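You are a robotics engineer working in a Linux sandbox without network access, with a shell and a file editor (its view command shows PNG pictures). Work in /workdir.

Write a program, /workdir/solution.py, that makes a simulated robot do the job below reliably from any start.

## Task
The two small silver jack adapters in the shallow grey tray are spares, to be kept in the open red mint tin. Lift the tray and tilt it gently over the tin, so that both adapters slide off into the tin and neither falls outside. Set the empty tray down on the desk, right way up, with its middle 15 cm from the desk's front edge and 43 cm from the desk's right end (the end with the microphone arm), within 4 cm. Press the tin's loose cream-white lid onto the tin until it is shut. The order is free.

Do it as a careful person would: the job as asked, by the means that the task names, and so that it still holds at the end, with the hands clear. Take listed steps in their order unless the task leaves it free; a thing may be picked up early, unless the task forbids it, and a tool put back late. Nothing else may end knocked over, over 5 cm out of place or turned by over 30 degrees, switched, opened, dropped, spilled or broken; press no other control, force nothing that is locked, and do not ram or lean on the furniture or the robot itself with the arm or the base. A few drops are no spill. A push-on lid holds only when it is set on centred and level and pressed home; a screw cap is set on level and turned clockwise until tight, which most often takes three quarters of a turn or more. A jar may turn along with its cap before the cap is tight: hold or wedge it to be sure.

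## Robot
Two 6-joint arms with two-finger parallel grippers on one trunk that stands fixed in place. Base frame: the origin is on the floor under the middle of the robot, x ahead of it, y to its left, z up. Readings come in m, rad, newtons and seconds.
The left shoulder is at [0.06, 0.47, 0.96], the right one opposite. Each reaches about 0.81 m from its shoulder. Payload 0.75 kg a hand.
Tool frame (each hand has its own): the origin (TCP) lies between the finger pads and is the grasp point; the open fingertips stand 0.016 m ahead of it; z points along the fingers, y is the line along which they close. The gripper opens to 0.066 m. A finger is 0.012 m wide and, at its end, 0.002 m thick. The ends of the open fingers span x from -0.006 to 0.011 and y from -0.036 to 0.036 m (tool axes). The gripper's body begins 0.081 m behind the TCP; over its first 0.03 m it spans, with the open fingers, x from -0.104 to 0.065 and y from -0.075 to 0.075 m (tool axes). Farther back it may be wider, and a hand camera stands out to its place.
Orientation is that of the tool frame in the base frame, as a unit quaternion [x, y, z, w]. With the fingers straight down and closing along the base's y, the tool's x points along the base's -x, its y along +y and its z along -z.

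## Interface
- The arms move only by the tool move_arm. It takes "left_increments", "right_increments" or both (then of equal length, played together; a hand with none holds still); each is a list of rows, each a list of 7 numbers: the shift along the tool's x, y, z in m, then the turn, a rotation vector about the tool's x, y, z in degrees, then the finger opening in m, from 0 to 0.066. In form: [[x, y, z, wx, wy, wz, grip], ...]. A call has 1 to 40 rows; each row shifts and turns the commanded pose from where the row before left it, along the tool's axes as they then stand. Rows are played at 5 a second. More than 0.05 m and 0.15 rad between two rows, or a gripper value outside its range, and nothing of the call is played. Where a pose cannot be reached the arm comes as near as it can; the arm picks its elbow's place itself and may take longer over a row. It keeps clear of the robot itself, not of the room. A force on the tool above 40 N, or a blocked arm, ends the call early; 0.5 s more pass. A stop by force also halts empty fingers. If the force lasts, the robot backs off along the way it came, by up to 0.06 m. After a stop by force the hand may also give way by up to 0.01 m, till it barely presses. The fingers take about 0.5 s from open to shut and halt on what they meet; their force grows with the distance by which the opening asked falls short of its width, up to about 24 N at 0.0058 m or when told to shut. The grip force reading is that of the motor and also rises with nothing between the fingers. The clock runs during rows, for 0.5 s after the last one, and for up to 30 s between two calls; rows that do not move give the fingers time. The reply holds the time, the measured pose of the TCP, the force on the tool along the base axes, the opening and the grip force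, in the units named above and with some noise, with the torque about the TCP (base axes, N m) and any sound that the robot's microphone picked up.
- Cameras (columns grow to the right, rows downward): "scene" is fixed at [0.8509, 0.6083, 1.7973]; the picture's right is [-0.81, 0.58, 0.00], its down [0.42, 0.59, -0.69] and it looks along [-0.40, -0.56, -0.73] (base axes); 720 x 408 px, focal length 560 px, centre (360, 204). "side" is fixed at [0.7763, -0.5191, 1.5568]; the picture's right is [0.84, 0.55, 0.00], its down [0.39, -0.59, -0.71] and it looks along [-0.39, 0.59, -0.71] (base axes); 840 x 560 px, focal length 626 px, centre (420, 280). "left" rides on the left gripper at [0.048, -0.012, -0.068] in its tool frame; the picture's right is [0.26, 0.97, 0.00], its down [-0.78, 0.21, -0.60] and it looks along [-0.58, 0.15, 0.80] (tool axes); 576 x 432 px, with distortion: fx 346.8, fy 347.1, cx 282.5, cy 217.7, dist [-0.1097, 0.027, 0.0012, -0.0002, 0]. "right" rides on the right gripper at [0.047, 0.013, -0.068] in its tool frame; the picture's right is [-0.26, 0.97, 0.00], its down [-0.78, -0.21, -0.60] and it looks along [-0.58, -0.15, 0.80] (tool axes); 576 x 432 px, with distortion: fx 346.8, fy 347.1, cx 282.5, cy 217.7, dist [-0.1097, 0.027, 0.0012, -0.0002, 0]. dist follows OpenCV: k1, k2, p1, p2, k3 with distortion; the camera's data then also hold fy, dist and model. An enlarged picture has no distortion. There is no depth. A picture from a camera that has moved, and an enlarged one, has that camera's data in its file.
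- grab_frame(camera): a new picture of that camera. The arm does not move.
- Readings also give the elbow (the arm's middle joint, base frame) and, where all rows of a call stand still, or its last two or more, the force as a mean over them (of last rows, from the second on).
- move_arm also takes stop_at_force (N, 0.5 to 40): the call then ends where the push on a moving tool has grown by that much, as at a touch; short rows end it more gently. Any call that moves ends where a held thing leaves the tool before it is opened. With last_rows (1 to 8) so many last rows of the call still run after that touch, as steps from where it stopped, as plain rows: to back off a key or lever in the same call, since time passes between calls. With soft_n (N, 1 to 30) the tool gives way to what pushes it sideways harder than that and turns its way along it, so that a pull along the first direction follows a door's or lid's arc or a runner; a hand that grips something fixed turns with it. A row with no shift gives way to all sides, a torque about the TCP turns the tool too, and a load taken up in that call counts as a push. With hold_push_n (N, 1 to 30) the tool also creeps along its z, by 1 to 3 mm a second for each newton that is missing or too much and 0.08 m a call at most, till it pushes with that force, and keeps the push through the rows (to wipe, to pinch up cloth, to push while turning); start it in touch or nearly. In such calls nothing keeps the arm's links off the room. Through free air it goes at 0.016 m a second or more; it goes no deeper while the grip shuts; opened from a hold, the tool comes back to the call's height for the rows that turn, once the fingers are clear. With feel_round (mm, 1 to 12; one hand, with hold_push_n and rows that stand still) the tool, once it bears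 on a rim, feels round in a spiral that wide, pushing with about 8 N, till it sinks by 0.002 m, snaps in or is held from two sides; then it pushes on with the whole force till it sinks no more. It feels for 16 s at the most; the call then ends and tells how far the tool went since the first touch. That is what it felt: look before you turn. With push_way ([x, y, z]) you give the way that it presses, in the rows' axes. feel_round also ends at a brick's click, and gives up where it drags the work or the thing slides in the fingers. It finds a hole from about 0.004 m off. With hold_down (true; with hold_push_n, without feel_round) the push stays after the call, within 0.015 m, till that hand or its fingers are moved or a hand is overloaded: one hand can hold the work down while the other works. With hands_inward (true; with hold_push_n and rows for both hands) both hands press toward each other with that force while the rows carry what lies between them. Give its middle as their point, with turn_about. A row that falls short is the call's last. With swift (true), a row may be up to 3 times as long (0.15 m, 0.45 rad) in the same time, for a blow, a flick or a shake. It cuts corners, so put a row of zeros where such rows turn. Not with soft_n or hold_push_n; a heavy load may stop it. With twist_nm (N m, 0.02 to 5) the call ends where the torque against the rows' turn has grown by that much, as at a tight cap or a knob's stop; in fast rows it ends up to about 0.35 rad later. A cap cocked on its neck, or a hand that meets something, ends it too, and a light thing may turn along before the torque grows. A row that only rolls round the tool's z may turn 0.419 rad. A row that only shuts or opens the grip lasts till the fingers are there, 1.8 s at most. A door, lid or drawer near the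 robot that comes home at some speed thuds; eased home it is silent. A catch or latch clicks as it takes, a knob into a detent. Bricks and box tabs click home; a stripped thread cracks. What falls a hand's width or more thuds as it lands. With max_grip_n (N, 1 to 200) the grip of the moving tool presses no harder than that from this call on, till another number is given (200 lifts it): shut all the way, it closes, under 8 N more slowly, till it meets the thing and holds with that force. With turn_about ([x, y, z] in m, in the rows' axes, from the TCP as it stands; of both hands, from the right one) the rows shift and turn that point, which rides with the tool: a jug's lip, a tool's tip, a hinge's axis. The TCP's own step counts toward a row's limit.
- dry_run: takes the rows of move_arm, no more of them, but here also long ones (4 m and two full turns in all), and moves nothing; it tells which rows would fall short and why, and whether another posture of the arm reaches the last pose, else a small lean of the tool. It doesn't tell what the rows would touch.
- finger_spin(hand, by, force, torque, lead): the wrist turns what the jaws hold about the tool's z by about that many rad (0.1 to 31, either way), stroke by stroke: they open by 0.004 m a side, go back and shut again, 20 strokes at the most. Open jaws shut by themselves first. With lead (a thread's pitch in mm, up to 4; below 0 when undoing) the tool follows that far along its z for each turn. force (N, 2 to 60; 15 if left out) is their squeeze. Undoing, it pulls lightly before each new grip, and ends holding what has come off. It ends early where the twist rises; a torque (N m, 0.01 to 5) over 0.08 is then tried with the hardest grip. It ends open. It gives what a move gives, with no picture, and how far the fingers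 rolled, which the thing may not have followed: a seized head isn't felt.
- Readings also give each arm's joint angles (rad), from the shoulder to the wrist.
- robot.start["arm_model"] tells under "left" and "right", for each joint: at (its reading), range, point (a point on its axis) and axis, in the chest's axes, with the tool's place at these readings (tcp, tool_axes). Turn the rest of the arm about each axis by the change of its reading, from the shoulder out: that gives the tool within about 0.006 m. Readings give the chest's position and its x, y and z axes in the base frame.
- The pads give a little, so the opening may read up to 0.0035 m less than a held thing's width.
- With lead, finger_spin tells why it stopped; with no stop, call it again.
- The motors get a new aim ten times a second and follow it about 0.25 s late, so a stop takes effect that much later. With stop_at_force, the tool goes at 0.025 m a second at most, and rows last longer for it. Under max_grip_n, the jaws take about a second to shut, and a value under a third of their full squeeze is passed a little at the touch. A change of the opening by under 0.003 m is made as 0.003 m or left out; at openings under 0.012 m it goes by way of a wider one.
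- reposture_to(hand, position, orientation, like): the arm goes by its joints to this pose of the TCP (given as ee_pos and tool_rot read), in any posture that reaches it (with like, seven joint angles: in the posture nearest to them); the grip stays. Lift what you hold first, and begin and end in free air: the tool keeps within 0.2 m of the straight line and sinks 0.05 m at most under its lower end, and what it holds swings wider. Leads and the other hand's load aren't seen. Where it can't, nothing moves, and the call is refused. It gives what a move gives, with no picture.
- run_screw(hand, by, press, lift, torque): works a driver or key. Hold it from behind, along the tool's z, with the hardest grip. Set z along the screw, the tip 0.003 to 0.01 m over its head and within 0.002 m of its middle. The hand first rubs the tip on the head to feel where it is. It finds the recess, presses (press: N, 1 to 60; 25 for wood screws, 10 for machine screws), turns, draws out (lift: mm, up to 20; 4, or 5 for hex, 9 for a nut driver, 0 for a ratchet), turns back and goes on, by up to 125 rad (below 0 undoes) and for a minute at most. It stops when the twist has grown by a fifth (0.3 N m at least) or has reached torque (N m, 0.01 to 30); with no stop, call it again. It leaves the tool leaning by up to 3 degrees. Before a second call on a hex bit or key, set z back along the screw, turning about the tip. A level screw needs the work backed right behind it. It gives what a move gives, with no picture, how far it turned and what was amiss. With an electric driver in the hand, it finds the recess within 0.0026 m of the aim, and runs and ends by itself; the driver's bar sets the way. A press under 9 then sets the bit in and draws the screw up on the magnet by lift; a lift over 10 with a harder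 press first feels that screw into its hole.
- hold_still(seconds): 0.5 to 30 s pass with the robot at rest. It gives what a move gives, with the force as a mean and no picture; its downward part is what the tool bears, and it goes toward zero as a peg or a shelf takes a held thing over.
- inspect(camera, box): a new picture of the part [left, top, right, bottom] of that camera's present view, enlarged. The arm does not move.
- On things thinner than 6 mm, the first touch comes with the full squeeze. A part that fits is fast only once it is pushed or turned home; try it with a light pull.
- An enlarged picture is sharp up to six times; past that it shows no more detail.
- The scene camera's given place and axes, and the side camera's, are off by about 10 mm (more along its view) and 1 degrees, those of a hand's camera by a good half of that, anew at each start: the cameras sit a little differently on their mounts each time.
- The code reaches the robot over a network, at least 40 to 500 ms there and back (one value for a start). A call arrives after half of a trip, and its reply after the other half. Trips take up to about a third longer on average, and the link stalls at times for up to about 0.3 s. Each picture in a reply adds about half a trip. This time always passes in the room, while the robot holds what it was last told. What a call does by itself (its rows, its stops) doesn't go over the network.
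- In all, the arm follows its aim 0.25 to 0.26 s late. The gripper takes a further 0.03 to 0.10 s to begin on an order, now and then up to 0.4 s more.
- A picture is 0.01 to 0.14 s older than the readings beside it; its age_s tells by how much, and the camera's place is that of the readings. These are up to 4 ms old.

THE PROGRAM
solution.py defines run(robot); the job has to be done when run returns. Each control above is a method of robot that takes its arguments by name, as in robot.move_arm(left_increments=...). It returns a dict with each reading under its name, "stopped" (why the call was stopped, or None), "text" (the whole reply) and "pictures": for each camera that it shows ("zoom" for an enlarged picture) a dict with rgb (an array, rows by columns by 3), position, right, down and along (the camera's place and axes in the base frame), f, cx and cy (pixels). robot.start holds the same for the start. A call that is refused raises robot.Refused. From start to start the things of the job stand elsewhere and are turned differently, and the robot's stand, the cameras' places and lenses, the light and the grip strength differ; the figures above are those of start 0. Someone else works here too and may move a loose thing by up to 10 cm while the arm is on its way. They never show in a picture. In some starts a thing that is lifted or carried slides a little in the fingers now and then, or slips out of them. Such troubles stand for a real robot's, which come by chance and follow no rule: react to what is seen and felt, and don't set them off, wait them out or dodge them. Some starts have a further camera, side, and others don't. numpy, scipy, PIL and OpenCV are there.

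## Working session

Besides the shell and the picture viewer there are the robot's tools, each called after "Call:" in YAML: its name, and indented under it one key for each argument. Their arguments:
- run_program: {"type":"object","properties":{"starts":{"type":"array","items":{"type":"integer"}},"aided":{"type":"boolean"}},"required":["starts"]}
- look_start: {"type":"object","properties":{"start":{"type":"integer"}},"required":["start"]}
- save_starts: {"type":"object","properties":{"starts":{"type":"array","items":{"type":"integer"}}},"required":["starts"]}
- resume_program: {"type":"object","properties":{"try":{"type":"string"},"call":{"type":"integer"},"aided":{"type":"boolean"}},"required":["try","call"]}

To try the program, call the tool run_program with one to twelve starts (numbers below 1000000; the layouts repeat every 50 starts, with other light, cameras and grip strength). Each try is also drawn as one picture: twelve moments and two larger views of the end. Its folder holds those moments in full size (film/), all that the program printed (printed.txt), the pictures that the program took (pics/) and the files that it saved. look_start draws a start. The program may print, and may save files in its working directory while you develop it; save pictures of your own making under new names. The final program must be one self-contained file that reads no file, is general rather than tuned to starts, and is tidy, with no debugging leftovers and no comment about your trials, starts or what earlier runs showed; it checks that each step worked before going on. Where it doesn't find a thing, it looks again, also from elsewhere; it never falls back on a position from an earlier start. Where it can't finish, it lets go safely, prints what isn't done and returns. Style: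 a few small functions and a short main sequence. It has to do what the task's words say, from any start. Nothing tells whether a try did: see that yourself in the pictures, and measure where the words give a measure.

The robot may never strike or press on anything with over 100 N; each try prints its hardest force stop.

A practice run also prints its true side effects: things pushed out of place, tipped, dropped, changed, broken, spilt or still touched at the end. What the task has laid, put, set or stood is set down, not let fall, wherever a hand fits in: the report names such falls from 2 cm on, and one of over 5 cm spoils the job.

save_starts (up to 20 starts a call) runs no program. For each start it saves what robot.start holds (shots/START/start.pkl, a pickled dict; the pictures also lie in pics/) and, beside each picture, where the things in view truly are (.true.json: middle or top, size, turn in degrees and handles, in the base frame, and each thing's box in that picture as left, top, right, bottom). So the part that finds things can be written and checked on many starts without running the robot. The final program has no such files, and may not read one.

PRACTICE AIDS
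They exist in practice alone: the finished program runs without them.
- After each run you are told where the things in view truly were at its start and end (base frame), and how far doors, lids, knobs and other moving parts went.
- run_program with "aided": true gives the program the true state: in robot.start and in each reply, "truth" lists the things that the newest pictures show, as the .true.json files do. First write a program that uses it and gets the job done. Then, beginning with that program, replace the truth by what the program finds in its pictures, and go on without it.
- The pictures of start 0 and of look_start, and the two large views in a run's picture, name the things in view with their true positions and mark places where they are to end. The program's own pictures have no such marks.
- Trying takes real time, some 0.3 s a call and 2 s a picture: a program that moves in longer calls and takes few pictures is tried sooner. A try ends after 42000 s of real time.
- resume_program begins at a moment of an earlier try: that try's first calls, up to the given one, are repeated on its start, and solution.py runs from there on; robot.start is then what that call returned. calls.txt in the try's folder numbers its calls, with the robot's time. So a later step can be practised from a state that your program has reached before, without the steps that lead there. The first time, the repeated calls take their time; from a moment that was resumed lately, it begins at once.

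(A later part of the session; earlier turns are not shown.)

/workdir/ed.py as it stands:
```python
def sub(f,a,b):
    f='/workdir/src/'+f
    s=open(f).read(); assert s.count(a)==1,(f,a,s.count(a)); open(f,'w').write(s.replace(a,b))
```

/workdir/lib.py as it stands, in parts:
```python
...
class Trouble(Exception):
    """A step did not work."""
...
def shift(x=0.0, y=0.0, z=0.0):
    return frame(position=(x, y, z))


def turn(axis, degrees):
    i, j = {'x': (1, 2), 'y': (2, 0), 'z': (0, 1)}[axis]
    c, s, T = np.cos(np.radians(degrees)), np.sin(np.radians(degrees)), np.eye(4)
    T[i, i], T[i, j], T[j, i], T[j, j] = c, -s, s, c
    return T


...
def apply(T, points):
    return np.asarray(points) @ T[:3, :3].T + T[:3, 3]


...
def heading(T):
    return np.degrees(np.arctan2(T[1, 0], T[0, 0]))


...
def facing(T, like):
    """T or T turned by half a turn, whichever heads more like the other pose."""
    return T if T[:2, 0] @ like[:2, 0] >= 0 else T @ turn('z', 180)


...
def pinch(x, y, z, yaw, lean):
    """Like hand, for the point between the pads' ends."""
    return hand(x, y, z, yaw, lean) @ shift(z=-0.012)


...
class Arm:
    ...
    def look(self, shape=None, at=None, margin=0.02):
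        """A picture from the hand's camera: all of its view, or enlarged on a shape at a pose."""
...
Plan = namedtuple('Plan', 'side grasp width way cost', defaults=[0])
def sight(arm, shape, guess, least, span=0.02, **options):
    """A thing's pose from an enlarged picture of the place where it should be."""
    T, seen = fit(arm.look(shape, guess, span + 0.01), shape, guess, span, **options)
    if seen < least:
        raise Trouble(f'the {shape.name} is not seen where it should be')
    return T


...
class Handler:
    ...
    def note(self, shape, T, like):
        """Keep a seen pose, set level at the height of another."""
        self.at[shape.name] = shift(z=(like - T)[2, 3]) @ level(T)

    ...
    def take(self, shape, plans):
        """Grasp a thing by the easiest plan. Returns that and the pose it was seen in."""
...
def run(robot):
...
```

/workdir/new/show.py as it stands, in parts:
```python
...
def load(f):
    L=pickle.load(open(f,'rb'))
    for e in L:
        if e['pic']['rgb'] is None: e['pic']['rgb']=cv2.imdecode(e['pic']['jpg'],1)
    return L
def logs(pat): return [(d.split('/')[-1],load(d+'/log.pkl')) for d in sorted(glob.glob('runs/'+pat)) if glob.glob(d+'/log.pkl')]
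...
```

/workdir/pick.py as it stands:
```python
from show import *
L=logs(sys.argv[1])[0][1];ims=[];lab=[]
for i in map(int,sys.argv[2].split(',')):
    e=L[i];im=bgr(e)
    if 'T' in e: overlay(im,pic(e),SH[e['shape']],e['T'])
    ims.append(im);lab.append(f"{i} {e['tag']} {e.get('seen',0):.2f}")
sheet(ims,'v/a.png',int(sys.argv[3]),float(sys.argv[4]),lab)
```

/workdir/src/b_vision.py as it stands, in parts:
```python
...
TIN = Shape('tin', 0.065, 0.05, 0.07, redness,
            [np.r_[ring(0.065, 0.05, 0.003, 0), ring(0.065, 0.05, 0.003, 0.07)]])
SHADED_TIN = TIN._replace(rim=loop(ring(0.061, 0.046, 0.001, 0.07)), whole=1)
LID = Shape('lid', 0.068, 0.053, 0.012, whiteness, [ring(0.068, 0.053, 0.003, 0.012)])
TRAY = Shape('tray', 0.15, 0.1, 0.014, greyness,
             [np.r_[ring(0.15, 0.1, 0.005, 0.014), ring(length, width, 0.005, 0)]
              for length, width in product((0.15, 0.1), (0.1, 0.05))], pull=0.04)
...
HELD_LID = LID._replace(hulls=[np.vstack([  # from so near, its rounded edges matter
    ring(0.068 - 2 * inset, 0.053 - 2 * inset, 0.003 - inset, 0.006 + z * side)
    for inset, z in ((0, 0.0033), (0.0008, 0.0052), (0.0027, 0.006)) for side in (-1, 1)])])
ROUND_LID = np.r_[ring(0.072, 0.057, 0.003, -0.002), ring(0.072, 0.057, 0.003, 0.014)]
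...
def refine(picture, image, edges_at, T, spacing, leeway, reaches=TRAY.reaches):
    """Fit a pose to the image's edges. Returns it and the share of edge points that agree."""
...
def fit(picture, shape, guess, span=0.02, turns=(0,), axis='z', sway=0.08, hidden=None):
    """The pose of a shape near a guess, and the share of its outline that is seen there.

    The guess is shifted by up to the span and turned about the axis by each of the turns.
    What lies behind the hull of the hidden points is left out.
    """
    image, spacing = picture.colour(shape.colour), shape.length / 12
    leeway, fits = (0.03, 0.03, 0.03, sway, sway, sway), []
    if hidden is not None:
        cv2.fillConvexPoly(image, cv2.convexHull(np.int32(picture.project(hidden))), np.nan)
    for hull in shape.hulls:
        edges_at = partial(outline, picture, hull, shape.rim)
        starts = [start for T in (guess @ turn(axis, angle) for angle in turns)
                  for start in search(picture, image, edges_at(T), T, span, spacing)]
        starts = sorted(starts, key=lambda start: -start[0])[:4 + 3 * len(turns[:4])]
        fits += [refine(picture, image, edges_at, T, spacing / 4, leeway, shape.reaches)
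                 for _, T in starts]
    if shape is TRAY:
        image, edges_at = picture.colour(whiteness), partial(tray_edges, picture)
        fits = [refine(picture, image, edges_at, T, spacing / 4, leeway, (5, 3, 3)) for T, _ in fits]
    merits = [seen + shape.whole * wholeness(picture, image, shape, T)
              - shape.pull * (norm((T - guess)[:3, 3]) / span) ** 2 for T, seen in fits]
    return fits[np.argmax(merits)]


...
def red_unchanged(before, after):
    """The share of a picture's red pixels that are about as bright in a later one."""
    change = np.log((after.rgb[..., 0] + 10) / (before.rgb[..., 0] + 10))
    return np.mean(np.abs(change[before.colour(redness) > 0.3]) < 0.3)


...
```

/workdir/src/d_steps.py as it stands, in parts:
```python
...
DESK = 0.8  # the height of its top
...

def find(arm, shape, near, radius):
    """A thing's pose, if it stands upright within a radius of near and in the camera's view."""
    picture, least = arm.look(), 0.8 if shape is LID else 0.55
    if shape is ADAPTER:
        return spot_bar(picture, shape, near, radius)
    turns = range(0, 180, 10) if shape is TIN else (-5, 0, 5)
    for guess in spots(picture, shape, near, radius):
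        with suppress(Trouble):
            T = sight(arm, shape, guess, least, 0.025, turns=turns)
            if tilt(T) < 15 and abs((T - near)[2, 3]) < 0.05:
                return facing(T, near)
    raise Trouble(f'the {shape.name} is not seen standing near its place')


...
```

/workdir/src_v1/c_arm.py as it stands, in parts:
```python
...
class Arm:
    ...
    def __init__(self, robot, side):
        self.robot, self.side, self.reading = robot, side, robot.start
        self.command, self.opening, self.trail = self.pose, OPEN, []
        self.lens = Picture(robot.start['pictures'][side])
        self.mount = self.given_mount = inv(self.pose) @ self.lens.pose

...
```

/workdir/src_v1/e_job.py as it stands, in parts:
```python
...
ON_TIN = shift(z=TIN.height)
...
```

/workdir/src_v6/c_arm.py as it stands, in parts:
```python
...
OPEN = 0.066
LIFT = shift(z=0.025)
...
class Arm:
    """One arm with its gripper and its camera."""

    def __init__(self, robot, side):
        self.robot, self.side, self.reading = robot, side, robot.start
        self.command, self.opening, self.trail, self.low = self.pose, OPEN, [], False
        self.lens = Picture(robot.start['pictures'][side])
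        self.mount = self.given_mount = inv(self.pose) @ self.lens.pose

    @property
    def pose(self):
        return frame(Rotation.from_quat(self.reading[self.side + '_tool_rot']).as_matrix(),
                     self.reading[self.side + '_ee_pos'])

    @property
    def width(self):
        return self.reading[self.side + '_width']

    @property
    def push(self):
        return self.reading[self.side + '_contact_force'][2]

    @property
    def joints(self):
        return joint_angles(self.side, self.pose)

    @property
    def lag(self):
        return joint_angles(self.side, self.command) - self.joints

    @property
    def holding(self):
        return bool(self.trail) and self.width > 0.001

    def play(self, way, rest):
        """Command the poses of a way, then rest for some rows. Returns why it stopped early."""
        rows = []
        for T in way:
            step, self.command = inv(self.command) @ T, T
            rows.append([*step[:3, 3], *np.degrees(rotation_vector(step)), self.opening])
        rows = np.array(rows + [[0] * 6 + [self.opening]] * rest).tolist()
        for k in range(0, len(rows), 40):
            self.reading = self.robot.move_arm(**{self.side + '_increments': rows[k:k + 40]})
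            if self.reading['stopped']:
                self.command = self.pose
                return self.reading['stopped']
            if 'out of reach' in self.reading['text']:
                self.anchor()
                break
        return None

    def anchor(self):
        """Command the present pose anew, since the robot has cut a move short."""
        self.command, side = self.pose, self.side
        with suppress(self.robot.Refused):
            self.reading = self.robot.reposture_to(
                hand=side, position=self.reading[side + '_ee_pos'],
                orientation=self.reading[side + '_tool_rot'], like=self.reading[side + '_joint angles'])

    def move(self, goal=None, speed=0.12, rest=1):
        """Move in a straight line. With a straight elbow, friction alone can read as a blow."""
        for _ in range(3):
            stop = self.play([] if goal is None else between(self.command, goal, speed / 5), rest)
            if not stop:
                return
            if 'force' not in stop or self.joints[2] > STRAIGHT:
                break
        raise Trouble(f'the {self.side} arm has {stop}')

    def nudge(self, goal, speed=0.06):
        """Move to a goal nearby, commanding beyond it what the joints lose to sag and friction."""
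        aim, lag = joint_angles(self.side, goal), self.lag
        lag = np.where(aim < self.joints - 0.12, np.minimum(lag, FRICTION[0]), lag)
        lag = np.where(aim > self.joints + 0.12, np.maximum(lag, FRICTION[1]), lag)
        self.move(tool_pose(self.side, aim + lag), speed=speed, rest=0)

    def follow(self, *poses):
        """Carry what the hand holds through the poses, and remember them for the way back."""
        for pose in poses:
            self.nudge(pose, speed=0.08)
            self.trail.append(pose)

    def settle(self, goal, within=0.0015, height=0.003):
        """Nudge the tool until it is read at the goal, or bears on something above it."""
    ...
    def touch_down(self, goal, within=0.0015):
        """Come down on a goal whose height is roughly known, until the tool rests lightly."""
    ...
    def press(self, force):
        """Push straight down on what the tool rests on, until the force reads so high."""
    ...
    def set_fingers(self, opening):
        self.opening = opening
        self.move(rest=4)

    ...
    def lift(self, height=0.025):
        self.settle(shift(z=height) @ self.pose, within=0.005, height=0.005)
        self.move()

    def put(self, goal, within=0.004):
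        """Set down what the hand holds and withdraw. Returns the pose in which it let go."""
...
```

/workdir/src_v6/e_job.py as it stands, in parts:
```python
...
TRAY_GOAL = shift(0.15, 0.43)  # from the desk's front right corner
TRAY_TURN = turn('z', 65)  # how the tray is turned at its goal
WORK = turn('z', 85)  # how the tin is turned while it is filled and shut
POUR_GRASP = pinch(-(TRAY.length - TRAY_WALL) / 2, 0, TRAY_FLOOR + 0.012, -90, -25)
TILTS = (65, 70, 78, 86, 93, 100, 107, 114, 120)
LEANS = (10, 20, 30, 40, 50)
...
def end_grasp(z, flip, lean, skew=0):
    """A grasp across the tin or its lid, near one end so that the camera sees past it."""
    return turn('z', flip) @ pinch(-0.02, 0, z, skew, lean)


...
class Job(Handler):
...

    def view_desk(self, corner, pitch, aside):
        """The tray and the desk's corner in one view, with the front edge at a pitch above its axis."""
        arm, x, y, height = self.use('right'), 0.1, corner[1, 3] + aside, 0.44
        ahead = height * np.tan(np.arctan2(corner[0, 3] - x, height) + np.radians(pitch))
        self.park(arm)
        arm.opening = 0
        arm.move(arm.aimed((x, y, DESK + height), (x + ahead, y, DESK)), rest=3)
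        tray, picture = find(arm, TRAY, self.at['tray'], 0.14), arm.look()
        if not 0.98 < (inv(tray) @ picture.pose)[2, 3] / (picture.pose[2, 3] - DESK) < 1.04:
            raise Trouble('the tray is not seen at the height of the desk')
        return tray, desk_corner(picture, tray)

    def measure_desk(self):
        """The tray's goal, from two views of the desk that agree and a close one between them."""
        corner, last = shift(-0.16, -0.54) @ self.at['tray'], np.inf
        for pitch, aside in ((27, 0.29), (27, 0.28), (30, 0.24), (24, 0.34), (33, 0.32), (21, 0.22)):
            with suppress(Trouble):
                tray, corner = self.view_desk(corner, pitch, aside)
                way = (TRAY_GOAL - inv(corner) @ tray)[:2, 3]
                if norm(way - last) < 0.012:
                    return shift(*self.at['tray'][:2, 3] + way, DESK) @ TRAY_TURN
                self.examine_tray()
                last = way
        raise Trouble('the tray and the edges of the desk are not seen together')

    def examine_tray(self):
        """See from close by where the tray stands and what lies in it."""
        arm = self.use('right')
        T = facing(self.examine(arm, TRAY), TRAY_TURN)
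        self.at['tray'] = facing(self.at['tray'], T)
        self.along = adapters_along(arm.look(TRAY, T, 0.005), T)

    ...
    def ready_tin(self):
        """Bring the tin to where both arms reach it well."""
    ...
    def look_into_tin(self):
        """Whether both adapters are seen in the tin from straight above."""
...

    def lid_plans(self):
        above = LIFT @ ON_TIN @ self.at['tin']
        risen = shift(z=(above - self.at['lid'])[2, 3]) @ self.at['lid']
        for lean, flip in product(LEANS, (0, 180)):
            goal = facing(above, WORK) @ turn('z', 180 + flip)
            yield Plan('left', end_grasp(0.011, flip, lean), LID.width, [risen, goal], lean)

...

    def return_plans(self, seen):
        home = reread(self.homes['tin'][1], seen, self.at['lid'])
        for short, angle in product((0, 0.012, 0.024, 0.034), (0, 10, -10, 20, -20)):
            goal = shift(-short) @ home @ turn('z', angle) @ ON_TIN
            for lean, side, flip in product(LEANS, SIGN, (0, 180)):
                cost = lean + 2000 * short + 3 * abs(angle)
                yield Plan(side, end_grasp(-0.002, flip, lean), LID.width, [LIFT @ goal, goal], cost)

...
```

```bash
cat /tmp/bash_jobs.1000/69957625954c/stdout | cut -c1-150
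```

```text
648
043_start8 3 examine ['0.60/0', '0.60/5', '0.59/5']
043_start8 49 measure_desk ['0.16/25', '0.19/1', '0.19/0']
043_start8 53 measure_desk ['0.15/0', '0.15/7', '0.14/8']
043_start8 57 search ['0.09/14', '0.09/12', '0.11/0']
044_start10 25 examine ['0.68/6', '0.70/0', '0.70/0']
044_start14 15 measure_desk ['0.44/6', '0.45/1', '0.46/0']
044_start14 17 measure_desk ['0.45/5', '0.47/0', '0.49/0']
044_start14 18 measure_desk ['0.45/5', '0.48/1', '0.48/0']
044_start14 19 measure_desk ['0.49/0', '0.48/21', '0.48/21']
044_start14 20 measure_desk ['0.48/0', '0.48/3', '0.48/5']
044_start14 23 measure_desk ['0.48/4', '0.48/0', '0.47/4']
044_start14 24 measure_desk ['0.47/5', '0.48/0', '0.47/5']
044_start14 25 measure_desk ['0.42/4', '0.47/11', '0.52/0']
044_start14 26 measure_desk ['0.46/13', '0.52/0', '0.52/0']
044_start14 27 measure_desk ['0.50/0', '0.50/16', '0.50/16']
044_start14 28 measure_desk ['0.51/6', '0.52/0', '0.50/6']
044_start14 33 measure_desk ['0.42/5', '0.53/0', '0.53/0']
044_start14 36 measure_desk ['0.50/8', '0.51/0', '0.50/1']
044_start14 39 measure_desk ['0.45/7', '0.47/0', '0.47/4']
044_start14 40 measure_desk ['0.47/0', '0.47/5', '0.47/5']
044_start14 41 measure_desk ['0.44/14', '0.48/9', '0.52/0']
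044_start14 42 measure_desk ['0.45/13', '0.51/1', '0.51/0']
044_start14 43 measure_desk ['0.47/12', '0.50/0', '0.50/4']
044_start14 44 measure_desk ['0.50/8', '0.48/9', '0.50/0']
044_start14 47 measure_desk ['0.45/9', '0.45/0', '0.45/0']
044_start14 48 measure_desk ['0.46/5', '0.46/0', '0.46/0']
044_start14 49 measure_desk ['0.45/19', '0.49/0', '0.49/0']
044_start14 50 measure_desk ['0.45/5', '0.49/0', '0.49/0']
044_start14 51 measure_desk ['0.48/4', '0.48/0', '0.46/10']
044_start14 55 measure_desk ['0.43/8', '0.47/3', '0.47/0']
044_start14 58 measure_desk ['0.47/5', '0.48/0', '0.48/1']
044_start14 69 measure_desk ['0.44/20', '0.44/1', '0.44/0']
044_start14 71 measure_desk ['0.45/5', '0.47/1', '0.48/0']
044_start14 73 measure_desk ['0.46/16', '0.47/0', '0.47/0']
044_start14 74 measure_desk ['0.48/11', '0.47/4', '0.48/0']
044_start14 77 measure_desk ['0.44/5', '0.46/0', '0.44/10']
044_start14 78 measure_desk ['0.41/5', '0.44/10', '0.44/0']
044_start14 82 measure_desk ['0.47/0', '0.46/20', '0.46/21']
044_start14 85 measure_desk ['0.46/18', '0.48/0', '0.48/0']
044_start14 86 measure_desk ['0.48/0', '0.47/4', '0.47/4']
044_start14 87 measure_desk ['0.45/11', '0.51/1', '0.51/0']
044_start14 88 measure_desk ['0.44/5', '0.50/1', '0.51/0']
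044_start16 10 measure_desk ['0.71/0', '0.69/15', '0.69/15']
044_start19 3 measure_desk ['0.70/16', '0.70/16', '0.72/0']
044_start19 10 measure_desk ['0.70/15', '0.70/15', '0.73/0']
044_start19 23 take ['0.30/0', '0.29/11', '0.29/11']
044_start21 3 measure_desk ['0.57/19', '0.62/0', '0.62/0']
044_start21 4 measure_desk ['0.54/22', '0.62/0', '0.62/0']
044_start21 5 measure_desk ['0.52/28', '0.52/27', '0.53/0']
044_start21 15 measure_desk ['0.74/0', '0.70/19', '0.70/19']
044_start21 31 measure_desk ['0.15/5', '0.16/0', '0.16/0']
044_start21 38 measure_desk ['0.16/12', '0.16/0', '0.16/4']
044_start21 41 measure_desk ['0.20/61', '0.20/61', '0.38/0']
044_start21 47 measure_desk ['0.16/0', '0.16/7', '0.16/7']
044_start21 49 measure_desk ['0.20/9', '0.21/0', '0.20/9']
044_start21 56 measure_desk ['0.38/9', '0.39/0', '0.39/0']
044_start21 60 measure_desk ['0.21/6', '0.21/3', '0.21/0']
044_start21 62 measure_desk ['0.30/9', '0.37/0', '0.35/19']
044_start21 63 measure_desk ['0.27/17', '0.35/5', '0.35/0']
044_start21 65 measure_desk ['0.41/0', '0.40/4', '0.40/5']
044_start21 71 measure_desk ['0.17/0', '0.17/7', '0.17/6']
044_start21 73 measure_desk ['0.20/0', '0.20/5', '0.20/5']
044_start21 80 measure_desk ['0.41/0', '0.39/6', '0.39/6']
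044_start21 81 measure_desk ['0.41/0', '0.39/4', '0.39/5']
044_start21 87 measure_desk ['0.18/0', '0.17/6', '0.17/6']
044_start21 94 measure_desk ['0.18/4', '0.18/0', '0.18/0']
044_start21 96 measure_desk ['0.40/0', '0.22/63', '0.23/58']
044_start21 104 measure_desk ['0.41/0', '0.40/4', '0.40/5']
044_start21 105 measure_desk ['0.40/0', '0.40/12', '0.40/12']
044_start21 116 measure_desk ['0.38/0', '0.37/6', '0.37/4']
044_start21 118 measure_desk ['0.37/0', '0.34/20', '0.35/24']
044_start21 119 measure_desk ['0.35/22', '0.37/0', '0.36/20']
044_start21 120 measure_desk ['0.42/0', '0.39/6', '0.39/6']
044_start21 121 measure_desk ['0.40/0', '0.39/2', '0.39/7']
044_start21 126 measure_desk ['0.17/0', '0.17/1', '0.16/9']
044_start21 129 measure_desk ['0.24/56', '0.40/0', '0.40/1']
044_start21 132 measure_desk ['0.39/0', '0.38/2', '0.37/4']
044_start21 133 measure_desk ['0.39/0', '0.36/4', '0.35/7']
044_start21 134 measure_desk ['0.33/0', '0.36/0', '0.35/12']
044_start21 135 measure_desk ['0.40/0', '0.36/44', '0.35/26']
044_start21 136 measure_desk ['0.43/0', '0.42/3', '0.42/4']
044_start21 143 measure_desk ['0.17/4', '0.17/5', '0.17/0']
044_start21 145 measure_desk ['0.23/60', '0.23/60', '0.40/0']
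044_start21 158 measure_desk ['0.36/13', '0.36/12', '0.36/0']
044_start21 160 measure_desk ['0.40/0', '0.40/5', '0.24/57']
044_start21 166 measure_desk ['0.19/57', '0.36/0', '0.36/1']
044_start21 167 measure_desk ['0.33/11', '0.37/9', '0.37/0']
044_start21 168 measure_desk ['0.41/0', '0.38/4', '0.38/15']
044_start21 169 measure_desk ['0.41/0', '0.24/50', '0.38/3']
044_start21 174 measure_desk ['0.34/6', '0.36/0', '0.36/0']
044_start21 175 measure_desk ['0.37/0', '0.36/26', '0.33/17']
044_start21 183 measure_desk ['0.35/0', '0.18/63', '0.35/3']
044_start21 184 measure_desk ['0.40/0', '0.24/54', '0.25/57']
044_start21 185 measure_desk ['0.41/0', '0.24/54', '0.24/54']
044_start21 188 measure_desk ['0.39/0', '0.37/2', '0.36/9']
044_start21 189 measure_desk ['0.24/1', '0.24/8', '0.24/0']
044_start21 190 measure_desk ['0.39/0', '0.36/30', '0.36/14']
044_start21 191 measure_desk ['0.40/0', '0.36/32', '0.37/26']
044_start21 193 measure_desk ['0.42/0', '0.40/6', '0.40/6']
044_start21 197 measure_desk ['0.22/55', '0.37/0', '0.37/1']
044_start21 198 measure_desk ['0.34/3', '0.36/17', '0.36/0']
044_start21 199 measure_desk ['0.19/55', '0.36/0', '0.33/16']
044_start21 200 measure_desk ['0.40/0', '0.38/6', '0.38/5']
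044_start21 201 measure_desk ['0.41/8', '0.41/0', '0.37/12']
044_start21 204 measure_desk ['0.21/14', '0.22/0', '0.22/0']
044_start21 206 measure_desk ['0.17/18', '0.18/0', '0.17/14']
044_start21 207 measure_desk ['0.18/64', '0.18/64', '0.34/0']
044_start21 208 measure_desk ['0.40/0', '0.24/50', '0.24/50']
044_start21 209 measure_desk ['0.40/0', '0.23/55', '0.23/55']
044_start21 215 measure_desk ['0.18/4', '0.18/4', '0.18/0']
044_start21 216 measure_desk ['0.41/0', '0.25/48', '0.25/48']
044_start21 217 measure_desk ['0.24/0', '0.24/8', '0.24/10']
044_start21 220 measure_desk ['0.23/46', '0.36/0', '0.36/2']
044_start21 221 measure_desk ['0.23/45', '0.36/1', '0.36/0']
044_start21 222 measure_desk ['0.40/0', '0.36/43', '0.35/21']
044_start21 223 measure_desk ['0.40/0', '0.36/43', '0.35/28']
044_start21 224 measure_desk ['0.41/0', '0.40/7', '0.40/7']
044_start21 225 measure_desk ['0.41/0', '0.40/3', '0.40/9']
044_start21 231 measure_desk ['0.18/53', '0.18/53', '0.33/0']
044_start21 232 measure_desk ['0.40/0', '0.25/48', '0.25/48']
044_start21 237 measure_desk ['0.22/56', '0.37/0', '0.37/6']
044_start21 238 measure_desk ['0.21/52', '0.35/0', '0.34/23']
044_start21 239 measure_desk ['0.37/0', '0.36/43', '0.35/23']
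044_start21 247 measure_desk ['0.34/5', '0.35/0', '0.35/32']
044_start21 249 measure_desk ['0.24/5', '0.24/0', '0.24/0']
044_start21 252 measure_desk ['0.22/54', '0.38/0', '0.22/50']
044_start21 253 measure_desk ['0.22/47', '0.38/0', '0.35/11']
044_start21 256 measure_desk ['0.26/37', '0.40/0', '0.40/0']
044_start21 257 measure_desk ['0.26/39', '0.40/0', '0.40/0']
044_start21 261 measure_desk ['0.22/5', '0.22/0', '0.22/2']
044_start21 262 measure_desk ['0.19/57', '0.36/0', '0.34/14']
044_start21 263 measure_desk ['0.20/67', '0.20/69', '0.35/0']
044_start21 265 measure_desk ['0.41/0', '0.38/10', '0.38/10']
044_start21 268 measure_desk ['0.20/59', '0.38/0', '0.33/8']
044_start21 269 measure_desk ['0.20/64', '0.37/0', '0.35/4']
044_start21 270 measure_desk ['0.31/6', '0.36/0', '0.33/11']
044_start21 271 measure_desk ['0.20/60', '0.36/0', '0.32/10']
044_start21 272 measure_desk ['0.25/49', '0.39/0', '0.39/0']
044_start21 276 measure_desk ['0.30/12', '0.38/0', '0.35/8']
044_start21 277 measure_desk ['0.28/8', '0.39/0', '0.36/13']
044_start21 279 measure_desk ['0.10/2', '0.10/5', '0.10/0']
044_start21 280 measure_desk ['0.26/43', '0.40/0', '0.40/0']
044_start21 281 measure_desk ['0.42/0', '0.41/7', '0.41/7']
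044_start21 284 measure_desk ['0.21/49', '0.34/2', '0.35/0']
044_start21 285 measure_desk ['0.21/54', '0.37/0', '0.34/5']
044_start21 286 measure_desk ['0.18/17', '0.20/0', '0.19/0']
044_start21 288 measure_desk ['0.25/48', '0.38/0', '0.38/0']
044_start21 289 measure_desk ['0.40/0', '0.38/6', '0.38/7']
044_start21 292 measure_desk ['0.41/0', '0.38/28', '0.38/24']
044_start21 293 measure_desk ['0.41/0', '0.38/32', '0.38/33']
044_start21 294 measure_desk ['0.09/23', '0.11/0', '0.11/4']
044_start21 295 measure_desk ['0.09/31', '0.09/33', '0.18/0']
044_start21 296 measure_desk ['0.43/0', '0.42/10', '0.42/10']
044_start21 297 measure_desk ['0.34/12', '0.42/0', '0.42/0']
044_start21 300 measure_desk ['0.39/0', '0.38/11', '0.38/11']
044_start21 301 measure_desk ['0.39/0', '0.38/20', '0.38/20']
044_start21 302 measure_desk ['0.40/0', '0.37/12', '0.37/12']
044_start21 303 measure_desk ['0.37/3', '0.37/5', '0.37/0']
044_start21 304 measure_desk ['0.43/1', '0.43/0', '0.42/13']
044_start21 308 measure_desk ['0.29/13', '0.37/0', '0.37/1']
044_start21 309 measure_desk ['0.29/19', '0.37/0', '0.37/1']
044_start21 311 measure_desk ['0.40/0', '0.38/19', '0.36/23']
044_start21 312 measure_desk ['0.26/41', '0.42/0', '0.42/0']
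044_start21 313 measure_desk ['0.27/34', '0.41/0', '0.41/0']
044_start4 10 measure_desk ['0.40/25', '0.45/0', '0.42/14']
044_start4 11 measure_desk ['0.46/2', '0.42/13', '0.46/0']
044_start4 17 take ['0.17/0', '0.16/4', '0.16/5']
044_start4 27 take ['0.28/14', '0.30/0', '0.30/0']
044_start4 29 measure_desk ['0.25/43', '0.26/43', '0.44/0']
044_start4 36 take ['0.27/16', '0.27/16', '0.29/0']
044_start4 41 take ['0.28/6', '0.28/6', '0.30/0']
044_start4 43 measure_desk ['0.47/9', '0.47/1', '0.47/0']
045_start17 5 examine ['0.75/18', '0.77/17', '0.79/0']
045_start21 2 search ['0.68/23', '0.68/23', '0.73/0']
045_start21 3 view_desk ['0.72/0', '0.70/17', '0.70/17']
045_start21 7 view_desk ['0.55/26', '0.63/0', '0.63/0']
045_start22 3 view_desk ['0.48/0', '0.48/40', '0.47/39']
045_start22 4 view_desk ['0.47/5', '0.48/0', '0.47/15']
045_start22 5 view_desk ['0.42/14', '0.44/0', '0.44/0']
045_start22 6 view_desk ['0.42/16', '0.46/0', '0.46/1']
045_start22 17 view_desk ['0.16/7', '0.18/0', '0.18/2']
045_start22 22 view_desk ['0.49/0', '0.47/36', '0.46/24']
045_start22 25 view_desk ['0.44/13', '0.46/0', '0.46/3']
045_start22 30 view_desk ['0.13/5', '0.13/5', '0.14/0']
045_start22 72 examine ['0.72/7', '0.77/0', '0.76/0']
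045_start22 76 examine ['0.74/6', '0.77/0', '0.77/0']
045_start23 3 view_desk ['0.57/22', '0.75/0', '0.75/0']
045_start23 11 view_desk ['0.57/24', '0.58/21', '0.75/0']
045_start24 51 examine ['0.72/0', '0.72/8', '0.72/8']
045_start26 5 examine ['0.68/7', '0.68/7', '0.75/0']
045_start26 23 take ['0.34/4', '0.34/4', '0.36/0']
045_start26 79 examine ['0.73/6', '0.77/0', '0.77/0']
045_start26 184 examine ['0.71/8', '0.71/7', '0.74/0']
view_desk [[0.13, 0.17, 0.47, 0.67], [0.13, 0.18, 0.47, 0.67], [0.14, 0.18, 0.47, 0.69]]
take [[0.17, 0.27, 0.35, 0.39], [0.16, 0.27, 0.35, 0.39], [0.16, 0.29, 0.36, 0.39]]
measure_desk [[0.09, 0.16, 0.21, 0.37], [0.09, 0.16, 0.21, 0.37], [0.1, 0.16, 0.21, 0.37]]
search [[0.09, 0.57, 0.82, 0.83], [0.09, 0.57, 0.82, 0.83], [0.11, 0.57, 0.83, 0.83]]
examine [[0.16, 0.66, 0.72, 0.75], [0.16, 0.66, 0.73, 0.75], [0.16, 0.66, 0.73, 0.75]]
```

```bash
cd /workdir; python3 - <<'E'
import pickle,numpy as np
R=pickle.load(open('v/t89.pkl','rb'))
for tags in(('examine','search'),('view_desk','measure_desk')):
    s=sorted((round(max(o[0][1],o[2][1]),2),run[2:],i) for run,i,tag,o in R if tag in tags)
    print(tags,len(s),[f'{a}:{r}#{i}' for a,r,i in s if .54<a<.7], sum(a>=.7 for a,_,_ in s))
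E
grep -h -E '(examine|search) tray' runs/0[34]*/trace.txt | awk '{print $5}' | sort | uniq -c | awk '{printf "%s x%s, ", $2,$1}'
```

```text
('examine', 'search') 179 ['0.6:3_start8#3', '0.6:3_start8#59', '0.63:5_start24#18', '0.63:5_start4#5', '0.64:5_start24#14', '0.65:5_start24#12', '0.66:4_start10#6', '0.66:4_start10#13', '0.66:4_start4#21', '0.67:4_start4#6', '0.67:4_start4#35', '0.67:4_start4#40', '0.67:5_start22#9'] 163
('view_desk', 'measure_desk') 379 ['0.58:4_start4#32', '0.6:4_start4#46', '0.62:4_start21#3', '0.62:4_start21#4', '0.62:4_start4#18', '0.63:5_start21#7', '0.65:4_start4#84', '0.67:5_start22#7', '0.67:5_start22#26', '0.68:4_start14#10', '0.69:3_start8#27', '0.69:5_start24#7'] 46
0.04 x1, 0.06 x1, 0.09 x1, 0.11 x1, 0.18 x1, 0.46 x1, 0.58 x1, 0.59 x4, 0.60 x9, 0.61 x3, 0.62 x2, 0.63 x4, 0.64 x1, 0.65 x5, 0.66 x3, 0.67 x7, 0.68 x12, 0.69 x8, 0.70 x5, 0.71 x12, 0.72 x27, 0.73 x14, 0.74 x35, 0.75 x32, 0.76 x39, 0.77 x26, 0.78 x23, 0.79 x12, 0.80 x4, 0.81 x6, 0.82 x1, 0.83 x16, 0.84 x15, 0.85 x9, 
```

```bash
cd /workdir; cat > e1.py <<'E'
from ed import sub
sub('b_vision.py','''        fits = [refine(picture, image, edges_at, T, spacing / 4, leeway, (5, 3, 3)) for T, _ in fits]
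''','''        fits = [refine(picture, image, edges_at, T, spacing / 4, leeway, reaches)
                for T, _ in fits for reaches in (shape.reaches, shape.reaches[2:])]
''')
sub('d_steps.py','''def find(arm, shape, near, radius):
''','''def find(arm, shape, near, radius, least=0.55):
''')
sub('d_steps.py','''arm.look(), 0.8 if shape is LID else 0.55''','''arm.look(), 0.8 if shape is LID else least''')
sub('e_job.py','''    def view_desk(self, corner, pitch, aside):''','''    def view_desk(self, corner, pitch, aside, least):''')
sub('e_job.py','''find(arm, TRAY, self.at['tray'], 0.14), arm.look()''','''find(arm, TRAY, self.at['tray'], 0.14, least), arm.look()''')
sub('e_job.py','''        corner, last = shift(-0.16, -0.54) @ self.at['tray'], np.inf
        for pitch, aside in ((27, 0.29), (27, 0.28), (30, 0.24), (24, 0.34), (33, 0.32), (21, 0.22)):
            with suppress(Trouble):
                tray, corner = self.view_desk(corner, pitch, aside)
                way = (TRAY_GOAL - inv(corner) @ tray)[:2, 3]
                if norm(way - last) < 0.012:
                    return shift(*self.at['tray'][:2, 3] + way, DESK) @ TRAY_TURN
                self.examine_tray()
                last = way
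''','''        corner, ways = shift(-0.16, -0.54) @ self.at['tray'], []
        for least, (pitch, aside) in product((0.65, 0.55), DESK_VIEWS):
            with suppress(Trouble):
                tray, corner = self.view_desk(corner, pitch, aside, least)
                way = (TRAY_GOAL - inv(corner) @ tray)[:2, 3]
                if any(norm(way - earlier) < 0.012 for earlier in ways):
                    return shift(*self.at['tray'][:2, 3] + way, DESK) @ TRAY_TURN
                self.examine_tray()
                ways.append(way)
''')
sub('e_job.py','''TILTS = (65''','''DESK_VIEWS = ((28, 0.27), (30, 0.25), (27, 0.3), (33, 0.32), (24, 0.34), (31, 0.21))
TILTS = (65''')
E
python3 e1.py; ./mk.sh log; grep -h -E 'red_unchanged' runs/04[2-5]*/trace.txt | awk '{print $3}' | sort | uniq -c | awk '{printf "%s x%s, ", $2,$1}'; echo; grep -E 'LIDON|red_|press|SOUND|STOP|TROUBLE' runs/045_start4/trace.txt | cut -c1-120
```

```text
0.27 x1, 0.30 x1, 0.37 x2, 0.42 x1, 0.43 x1, 0.46 x1, 0.52 x1, 0.58 x1, 0.62 x1, 0.66 x1, 0.89 x3, 0.90 x2, 0.91 x2, 0.93 x3, 0.94 x2, 0.98 x1, 
22 view_desk TROUBLE the tray is not seen standing near its place
328 LIDON -5,-3,70/0,0,0
346 press 28 None
372 red_unchanged 0.46
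399 red_unchanged 0.43
449 LIDON 0,0,71/0,0,1
459 SOUND heard: snap
468 press 36 None
499 red_unchanged 0.66
```

```bash
cd /workdir; for d in runs/04[0-5]*/; do echo "${d:5} $(grep -E 'LIDON|red_unch|SOUND|press ' $d/trace.txt | sed -E 's/^[0-9]+ //; s/SOUND heard: /♪/; s/red_unchanged /R/; s/LIDON ([^\/]*)\/.*/ON(\1)/; s/press ([0-9]+).*/P\1/' | cut -c1-30 | tr '\n' ' ' | cut -c1-260)"; done
```

```text
040_start8/ 
041_start8/ 
042_start8/ 
043_start8/ ♪snap ON(-0,0,70) P28 R0.93 
044_start10/ ON(0,0,71) ♪snap P28 R0.91 
044_start11/ ON(0,0,71) ♪snap P28 R0.98 
044_start14/ ♪snap ON(0,0,70) P28 R0.94 
044_start16/ ♪snap ON(0,-0,70) P28 R0.89 
044_start17/ ON(3,0,70) P28 R0.37 ♪snap R0.89 
044_start19/ ON(0,-0,71) ♪snap P28 R0.89 
044_start21/ 
044_start4/ ON(-11,-2,70) P28 R0.42 R0.30 R0.62 ON(-9,-2,70) P36 R0.37 R0.27 ON(-7,3,70) P36 R0.52 R0.58 ♪snap ON(3,0,70) P36 R0.90 
045_start14/ ♪snap ON(0,-0,70) P28 R0.94 
045_start17/ ♪snap ON(-2,1,70) P28 R0.93 
045_start21/ ON(0,0,71) ♪snap P28 R0.90 
045_start22/ ON(0,1,71) ♪snap P28 R0.93 
045_start23/ ON(-1,-0,71) ♪snap P28 R0.91 
045_start24/ ♪snap ON(0,0,70) P28 
045_start26/ ♪thud 
045_start4/ ON(-5,-3,70) P28 R0.46 R0.43 ON(0,0,71) ♪snap P36 R0.66 grep: runs/042_start8//trace.txt: No such file or directory
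```

```bash
cd /workdir; grep -E 'set_lid|LIDON|took lid|touch left' runs/045_start4/trace.txt | cut -c1-120 | head -36; cat t74.py | head -30
```

```text
98 touch left -1,-0,-4 2
283 touch left 1,-1,-7 8
284 took lid left lean 30 to 435,-36,895/0,0,84
287 #62 set_lid lid 0.77 400,88,820/-4,-2,82 G -1,-3,-0 E -6,-10,-6/-5
291 #63 set_lid lid 0.70 437,-22,887/0,0,84 G 0,2,1 E -5,-9,-7/-5
292 #64 set_lid tin 0.34 434,-30,792/-5,1,85 G -1,6,-1 E -0,-9,-8/-5
296 #65 set_lid lid 0.76 426,-29,878/-5,2,84 G 0,-1,-0 E -5,-10,-6/-6
297 #66 set_lid tin 0.28 434,-31,793/-5,-2,84 G 0,-1,1 E -0,-11,-7/-6
301 #67 set_lid lid 0.72 426,-32,878/-5,-2,84 G -0,1,0 E -5,-9,-5/-5
302 #68 set_lid tin 0.32 434,-29,792/-4,-3,84 G 0,1,-1 E 0,-11,-8/-6
308 #69 set_lid lid 0.73 427,-32,877/-4,-3,84 G -0,0,0 E -5,-9,-5/-5
309 #70 set_lid tin 0.33 434,-29,791/-3,-3,85 G -1,1,-1 E 0,-10,-9/-5
312 #71 set_lid lid 0.72 427,-33,877/-3,-3,85 G -0,0,-0 E -4,-9,-5/-5
313 #72 set_lid tin 0.32 434,-29,791/-3,-3,85 G 0,0,-0 E 0,-10,-9/-5
324 touch left 1,-1,3 5
328 LIDON -5,-3,70/0,0,0
338 touch left 1,-1,2 11
357 took lid left lean 40 to 
369 touch left -0,-1,1 6
384 took lid right lean 20 to 
408 took lid left lean 40 to 448,-42,895/0,0,-91
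411 #79 set_lid lid 0.83 438,-43,888/5,2,-99 G -1,-4,5 E -7,-12,-6/-5
415 #80 set_lid lid 0.81 447,-30,884/-0,-0,-91 G -0,-0,-0 E -7,-13,-6/-4
416 #81 set_lid tin 0.20 446,-29,801/4,3,-95 G -2,14,10 E -3,-8,1/-5
420 #82 set_lid lid 0.82 439,-33,888/5,3,-95 G 0,0,0 E -7,-13,-6/-5
421 #83 set_lid tin 0.39 449,-31,792/4,3,-95 G 3,-2,-9 E 0,-10,-8/-5
424 #84 set_lid lid 0.82 443,-36,879/5,3,-95 G -0,-0,-0 E -7,-12,-7/-4
425 #85 set_lid tin 0.30 448,-28,792/5,4,-95 G -1,2,1 E -1,-8,-8/-5
430 #86 set_lid lid 0.82 440,-33,880/5,3,-95 G 0,0,0 E -7,-13,-6/-5
431 #87 set_lid tin 0.38 448,-30,792/4,4,-96 G 0,-2,-1 E -1,-10,-9/-6
436 #88 set_lid lid 0.84 440,-35,874/4,4,-96 G -0,-0,-0 E -6,-13,-6/-4
437 #89 set_lid tin 0.35 447,-29,792/4,4,-97 G -1,1,0 E -2,-9,-9/-7
445 touch left -0,-1,2 10
449 LIDON 0,0,71/0,0,1
459 touch left 0,-1,3 12
481 took lid right lean 20 to 
from show import *
def tru(e,n): return true(n,list(e['truth'].values()))
for n,L in logs('0[34][0-9]*'):
    if int(n[:3])<37 or 40<=int(n[:3])<44: continue
    out=[]
    for i,e in enumerate(L):
        if e['tag']=='set_lid' and e['shape']=='tin':
            l=L[i-1];tin=facing(e['T'],WORK)
            seen=apply(inv(tin),l['T'][:3,3]);t=apply(inv(facing(tru(e,'tin'),WORK)),tru(l,'lid')[:3,3])
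            if e['span']>.02: out.append('||')
            out.append('%.0f,%.0f(%.0f,%.0f)'%(*(seen-t)[:2]*1000,*t[:2]*1000))
    lidon=[x.split()[2] for x in open(f'runs/{n}/trace.txt') if 'LIDON' in x]
    print(n[:3]+n[9:],' '.join(out),lidon)
```

```bash
cd /workdir; sed -i "s/if int(n\[:3\])<37 or 40<=int(n\[:3\])<44: continue/if int(n[:3])<int(sys.argv[1]): continue/" t74.py; python3 t74.py 44; awk '$1>=313 && $1<=328' runs/045_start4/moves.txt | cut -c1-175;  python3 pick.py 045_start4 71,72,88,89 2 0.9
```

```text
04410 || -3,-4(6,7) -0,-0(3,4) -1,-0(-0,0) ['0,0,71/0,0,1']
04411 || -3,-0(12,-10) -3,-1(5,2) -3,-0(2,1) ['0,0,71/0,0,-1']
04414 || 0,-1(4,-2) 1,-0(0,0) ['0,0,70/0,0,2']
04416 || -1,-1(17,5) -2,-0(1,0) ['0,-0,70/0,0,1']
04417 || -5,-0(14,-13) -4,0(5,-0) ['3,0,70/0,0,0']
04419 || -1,1(2,-11) -1,-0(2,-2) -1,0(1,0) ['0,-0,71/0,0,-1']
04421  []
0444 || -3,1(2,-10) 1,1(3,-1) 6,1(-2,-0) 15,6(-6,-1) 12,3(-15,-7) || -6,4(-0,-15) || 3,2(-4,-8) 5,1(-2,-1) 7,2(-6,-0) 4,1(-8,-4) 7,2(-4,-2) || 2,1(1,-11) 6,1(-2,-0) 5,-0(-8,-1) 7,1(-4,-2) 8,1(-8,-0) || 4,3(3,-7) -2,-3(-5,-3) 0,0(3,4) -1,2(-2,-1) -4,0(1,-2) ['-11,-2,70/0,0,5', '-9,-2,70/0,0,2', '-7,3,70/0,0,2', '3,0,70/0,0,-0']
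04514 || 2,-0(3,-2) 1,-0(-1,-0) ['0,-0,70/0,0,0']
04517 || 0,0(13,-15) 2,-0(0,0) -0,0(-2,-0) 1,0(0,-1) 1,-0(0,0) ['-2,1,70/0,0,0']
04521 || 3,-0(6,-4) 2,-0(-5,2) 2,-0(-1,2) 2,-0(-2,-0) ['0,0,71/0,0,-0']
04522 || 0,-0(14,-6) -0,-1(-1,1) ['0,1,71/0,0,-2']
04523 || -1,-0(14,-12) 1,0(3,1) 1,0(-3,1) 1,0(-1,-0) ['-1,-0,71/0,0,1']
04524 || 2,1(10,-5) 2,-0(-1,-1) 0,1(-3,-1) 1,0(-1,-1) ['0,0,70/0,0,-1']
04526  []
0454 || -1,-0(7,-11) 1,0(2,0) 3,1(-3,1) 4,2(-3,-1) 4,1(-4,0) || -2,1(5,-8) 1,2(1,1) -1,0(-2,-3) 0,1(1,-1) -0,0(0,0) ['-5,-3,70/0,0,0', '0,0,71/0,0,1']
314 l nudge<settle<set_lid pose 427.9,-6.5,898.5 cmd-pose 3,0,-3 F [-16, 16, 0] q [47, 39, 0, 66, 22, 54, -57] lag [0.2, 0.5, -0.3, 0.1, -0.3, 0.1] w 0.0522
315 l nudge<settle<set_lid pose 430.4,-5.9,899.2 cmd-pose 1,-0,-4 F [-17, 16, -1] q [46, 39, 0, 66, 22, 54, -57] lag [-0.0, 0.4, -0.1, 0.3, -0.4, -0.0] w 0.0522
316 l nudge<settle<set_lid pose 431.2,-5.7,898.7 cmd-pose -2,0,-6 F [-5, 6, 2] q [46, 40, 0, 66, 22, 54, -57] lag [-0.2, 0.3, 0.5, 0.2, -0.4, 0.0] w 0.0522
317 l nudge<settle<set_lid pose 428.7,-7.3,898.5 cmd-pose -2,1,-6 F [5, -3, 4] q [47, 40, 0, 66, 22, 54, -57] lag [-0.1, 0.2, 0.6, 0.2, -0.4, 0.1] w 0.0522
318 l nudge<settle<set_lid pose 428.3,-6.9,897.5 cmd-pose -1,2,-5 F [3, -3, 4] q [47, 40, 0, 66, 22, 54, -57] lag [-0.0, 0.0, 0.7, 0.2, -0.5, 0.3] w 0.0522
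319 l nudge<sink<touch_down pose 427.9,-6.2,891.6 cmd-pose -1,2,-7 F [1, -2, 6] q [47, 40, 0, 67, 22, 53, -58] lag [0.1, 0.5, 0.3, -0.1, -0.2, 0.4] w 0.0522
320 l nudge<sink<touch_down pose 428.7,-6.2,888.5 cmd-pose -0,2,-8 F [3, -4, 6] q [47, 40, 0, 67, 23, 52, -58] lag [0.1, 0.7, 0.3, -0.2, -0.2, 0.3] w 0.0522
321 l nudge<sink<touch_down pose 429.0,-6.2,887.1 cmd-pose -0,2,-11 F [0, 0, 6] q [46, 40, 0, 67, 23, 52, -58] lag [0.1, 0.9, 0.4, -0.2, -0.5, 0.2] w 0.0522
322 l nudge<sink<touch_down pose 429.7,-7.4,885.7 cmd-pose -1,3,-14 F [4, -4, 9] q [46, 40, 0, 67, 23, 52, -58] lag [0.1, 1.0, 0.6, 0.0, -0.4, 0.1] w 0.0521
323 l nudge<sink<touch_down pose 430.1,-7.7,885.3 cmd-pose -2,4,-17 F [9, -9, 13] q [46, 40, 0, 67, 23, 51, -59] lag [-0.1, 1.2, 0.7, 0.8, -0.3, -0.3] w 0.0521
324 l touch_down<g<put pose 430.1,-7.6,885.5 cmd-pose -1,3,-12 F [-4, 3, 5] q [46, 40, 0, 67, 24, 51, -59] lag [-0.0, 0.9, 0.3, 0.5, 0.0, -0.3] w 0.0521
325 l set_fingers<put<set_lid pose 429.8,-6.9,882.7 cmd-pose -1,2,-9 F [-2, 2, 3] q [46, 41, 0, 67, 23, 51, -59] lag [-0.1, 0.7, 0.3, 0.4, -0.1, -0.3] w 0.0659
326 l nudge<settle<put pose 430.5,-6.7,913.2 cmd-pose 1,-2,22 F [-3, 2, -8] q [46, 39, 0, 65, 22, 55, -57] lag [-0.1, -1.8, -0.4, 0.1, 0.2, 0.1] w 0.0659
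327 l put<set_lid<g pose 428.6,0.6,923.2 cmd-pose 1,2,15 F [16, -19, -2] q [46, 37, 0, 65, 22, 58, -56] lag [0.1, -1.6, 0.2, 0.1, 0.2, -0.0] w 0.0659
```

View /workdir/v/a.png

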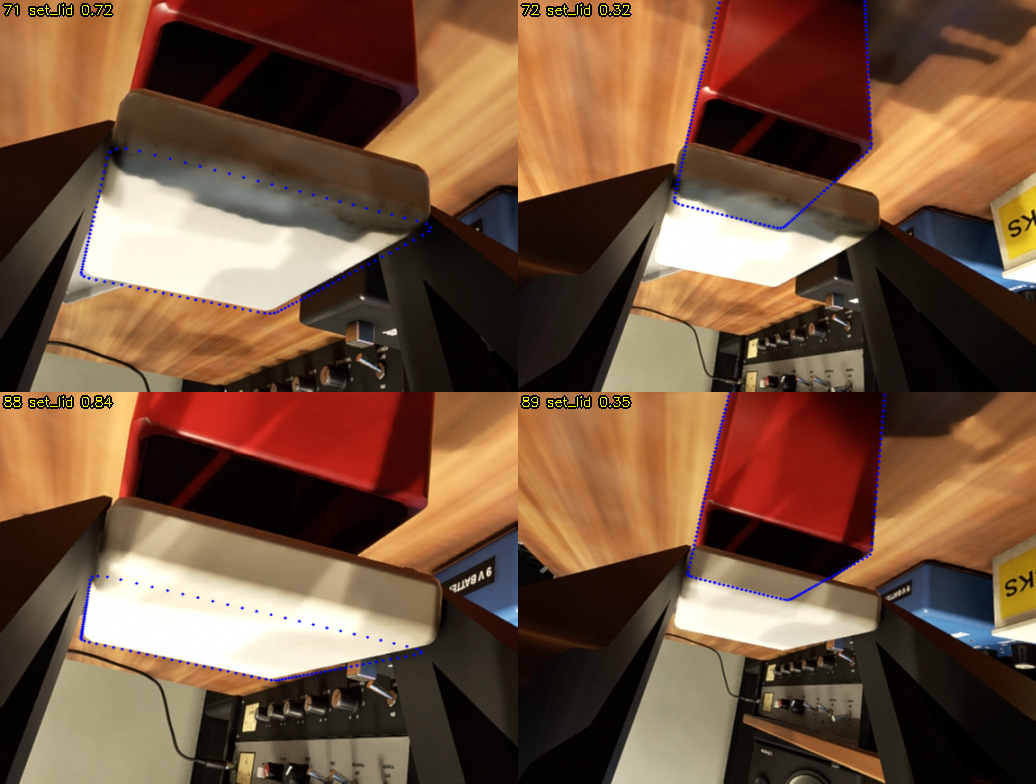

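```bash
cd /workdir; cat > e1.py <<'E'
from ed import sub
import re
s=open('src/e_job.py').read()
a=s.index('    def lid_plans(self):');b=s.index('    def return_plans(self, seen):')
s=s[:a]+'''    @property
    def lid_on_tin(self):
        return self.at['lid'][2, 3] > DESK + 0.03

    def lid_plans(self):
        above = LIFT @ (self.at['lid'] if self.lid_on_tin else ON_TIN @ self.at['tin'])
        risen = shift(z=(above - self.at['lid'])[2, 3]) @ self.at['lid']
        for lean, flip in product(LEANS, (0, 180)):
            goal = facing(above, WORK) @ turn('z', 180 + flip)
            yield Plan('left', end_grasp(0.011, flip, lean), LID.width, [risen, goal], lean)

    def set_lid(self, plan, T):
        """Set the held lid on the tin, steered by what the camera sees of both. Returns its pose."""
        arm, sunk = self.arms['left'], shift(z=(T - self.at['lid'])[2, 3])
        grasp = inv(sight(arm, HELD_LID, arm.pose @ inv(plan.grasp), 0.3, 0.008)) @ arm.pose
        tin, span = sunk @ plan.way[-1] @ inv(LIFT @ ON_TIN), 0.025
        backed_off = tin @ ON_TIN @ shift(z=0.008) @ grasp @ shift(z=-0.02)
        arm.follow(sunk @ plan.way[0] @ grasp, backed_off)
        for _ in range(5):
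            arm.move(rest=2)
            lid = sight(arm, HELD_LID, arm.pose @ inv(grasp), 0.3, 0.006)
            tin = sight(arm, SHADED_TIN, tin, 0.15, span, hidden=apply(lid, ROUND_LID))
            grasp, span = inv(lid) @ arm.pose, 0.008
            goal = tin @ ON_TIN @ shift(z=0.016) @ grasp
            miss = inv(goal @ inv(grasp)) @ lid
            if norm(miss[:2, 3]) < 0.0012 and miss[2, 3] < 0.006 and abs(heading(miss)) < 1.5:
                break
            arm.settle(goal, 0.001, 0.004)
        self.note(TIN, facing(tin, self.at['tin']), self.at['tin'])
        self.at['lid'] = ON_TIN @ self.at['tin']
        return arm.put(shift(z=-0.016) @ goal, within=0.0015) @ inv(grasp)

    def press_lid(self, lid):
        """Press on the lid's middle with the shut fingers; harder from the second time on."""
        arm = self.arms['left']
        arm.set_fingers(0)
        top = shift(*lid[:3, 3]) @ pinch(0, 0, LID.height + 0.011, -55, 25)
        arm.touch_down(top)
        arm.press(self.push)
        self.push = 36
        arm.settle(LIFT @ top, 0.005, 0.008)

    def shut_tin(self):
        """Set the lid on the tin and press until it snaps. A lid that lifts the tin is shut already."""
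        if not self.lid_on_tin:
            self.ready_tin()
            self.both_in = self.both_in or self.look_into_tin()
        self.homes.setdefault('tin', ('left', self.at['tin']))
        plan, T = self.take(LID, self.lid_plans)
        arm = self.arms['left']
        standing, arm.snapped = arm.look(), False
        arm.lift()
        if self.lid_on_tin and red_unchanged(standing, arm.look()) > 0.8:
            arm.put(T @ plan.grasp)
            return
        self.press_lid(self.set_lid(plan, T))
        if not arm.snapped:
            raise Trouble('the lid is not heard to snap home')

'''+s[b:]
open('src/e_job.py','w').write(s)
sub('c_arm.py','''        self.command, self.opening, self.trail, self.low = self.pose, OPEN, [], False
''','''        self.command, self.opening, self.trail = self.pose, OPEN, []
        self.low = self.snapped = False
''')
sub('c_arm.py','''            if self.reading['stopped']:
                self.command''','''            self.snapped |= 'heard: snap' in self.reading['text']
            if self.reading['stopped']:
                self.command''')
E
python3 e1.py; ./mk.sh log; grep -h SOUND runs/*/trace.txt | cut -d' ' -f2- | sort | uniq -c
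cat > t90.py <<'E'
from show import *
from collections import Counter
def cases():
    for run,L in logs('0[34]*'):
        for i,e in enumerate(L):
            if e['tag']=='bar': yield run,i,e
if __name__=='__main__':
    print(Counter((r,'T' in e) for r,i,e in cases()))
E
python3 t90.py
```

```text
     43 SOUND heard: snap
      8 SOUND heard: thud
Counter({('045_start26', False): 68, ('045_start26', True): 35, ('041_start8', False): 25, ('043_start8', False): 20, ('044_start10', False): 6, ('044_start11', False): 6, ('044_start14', False): 6, ('044_start16', False): 6, ('044_start17', False): 6, ('044_start19', False): 6, ('044_start4', False): 6, ('045_start21', False): 6, ('043_start8', True): 4, ('041_start8', True): 2})
```

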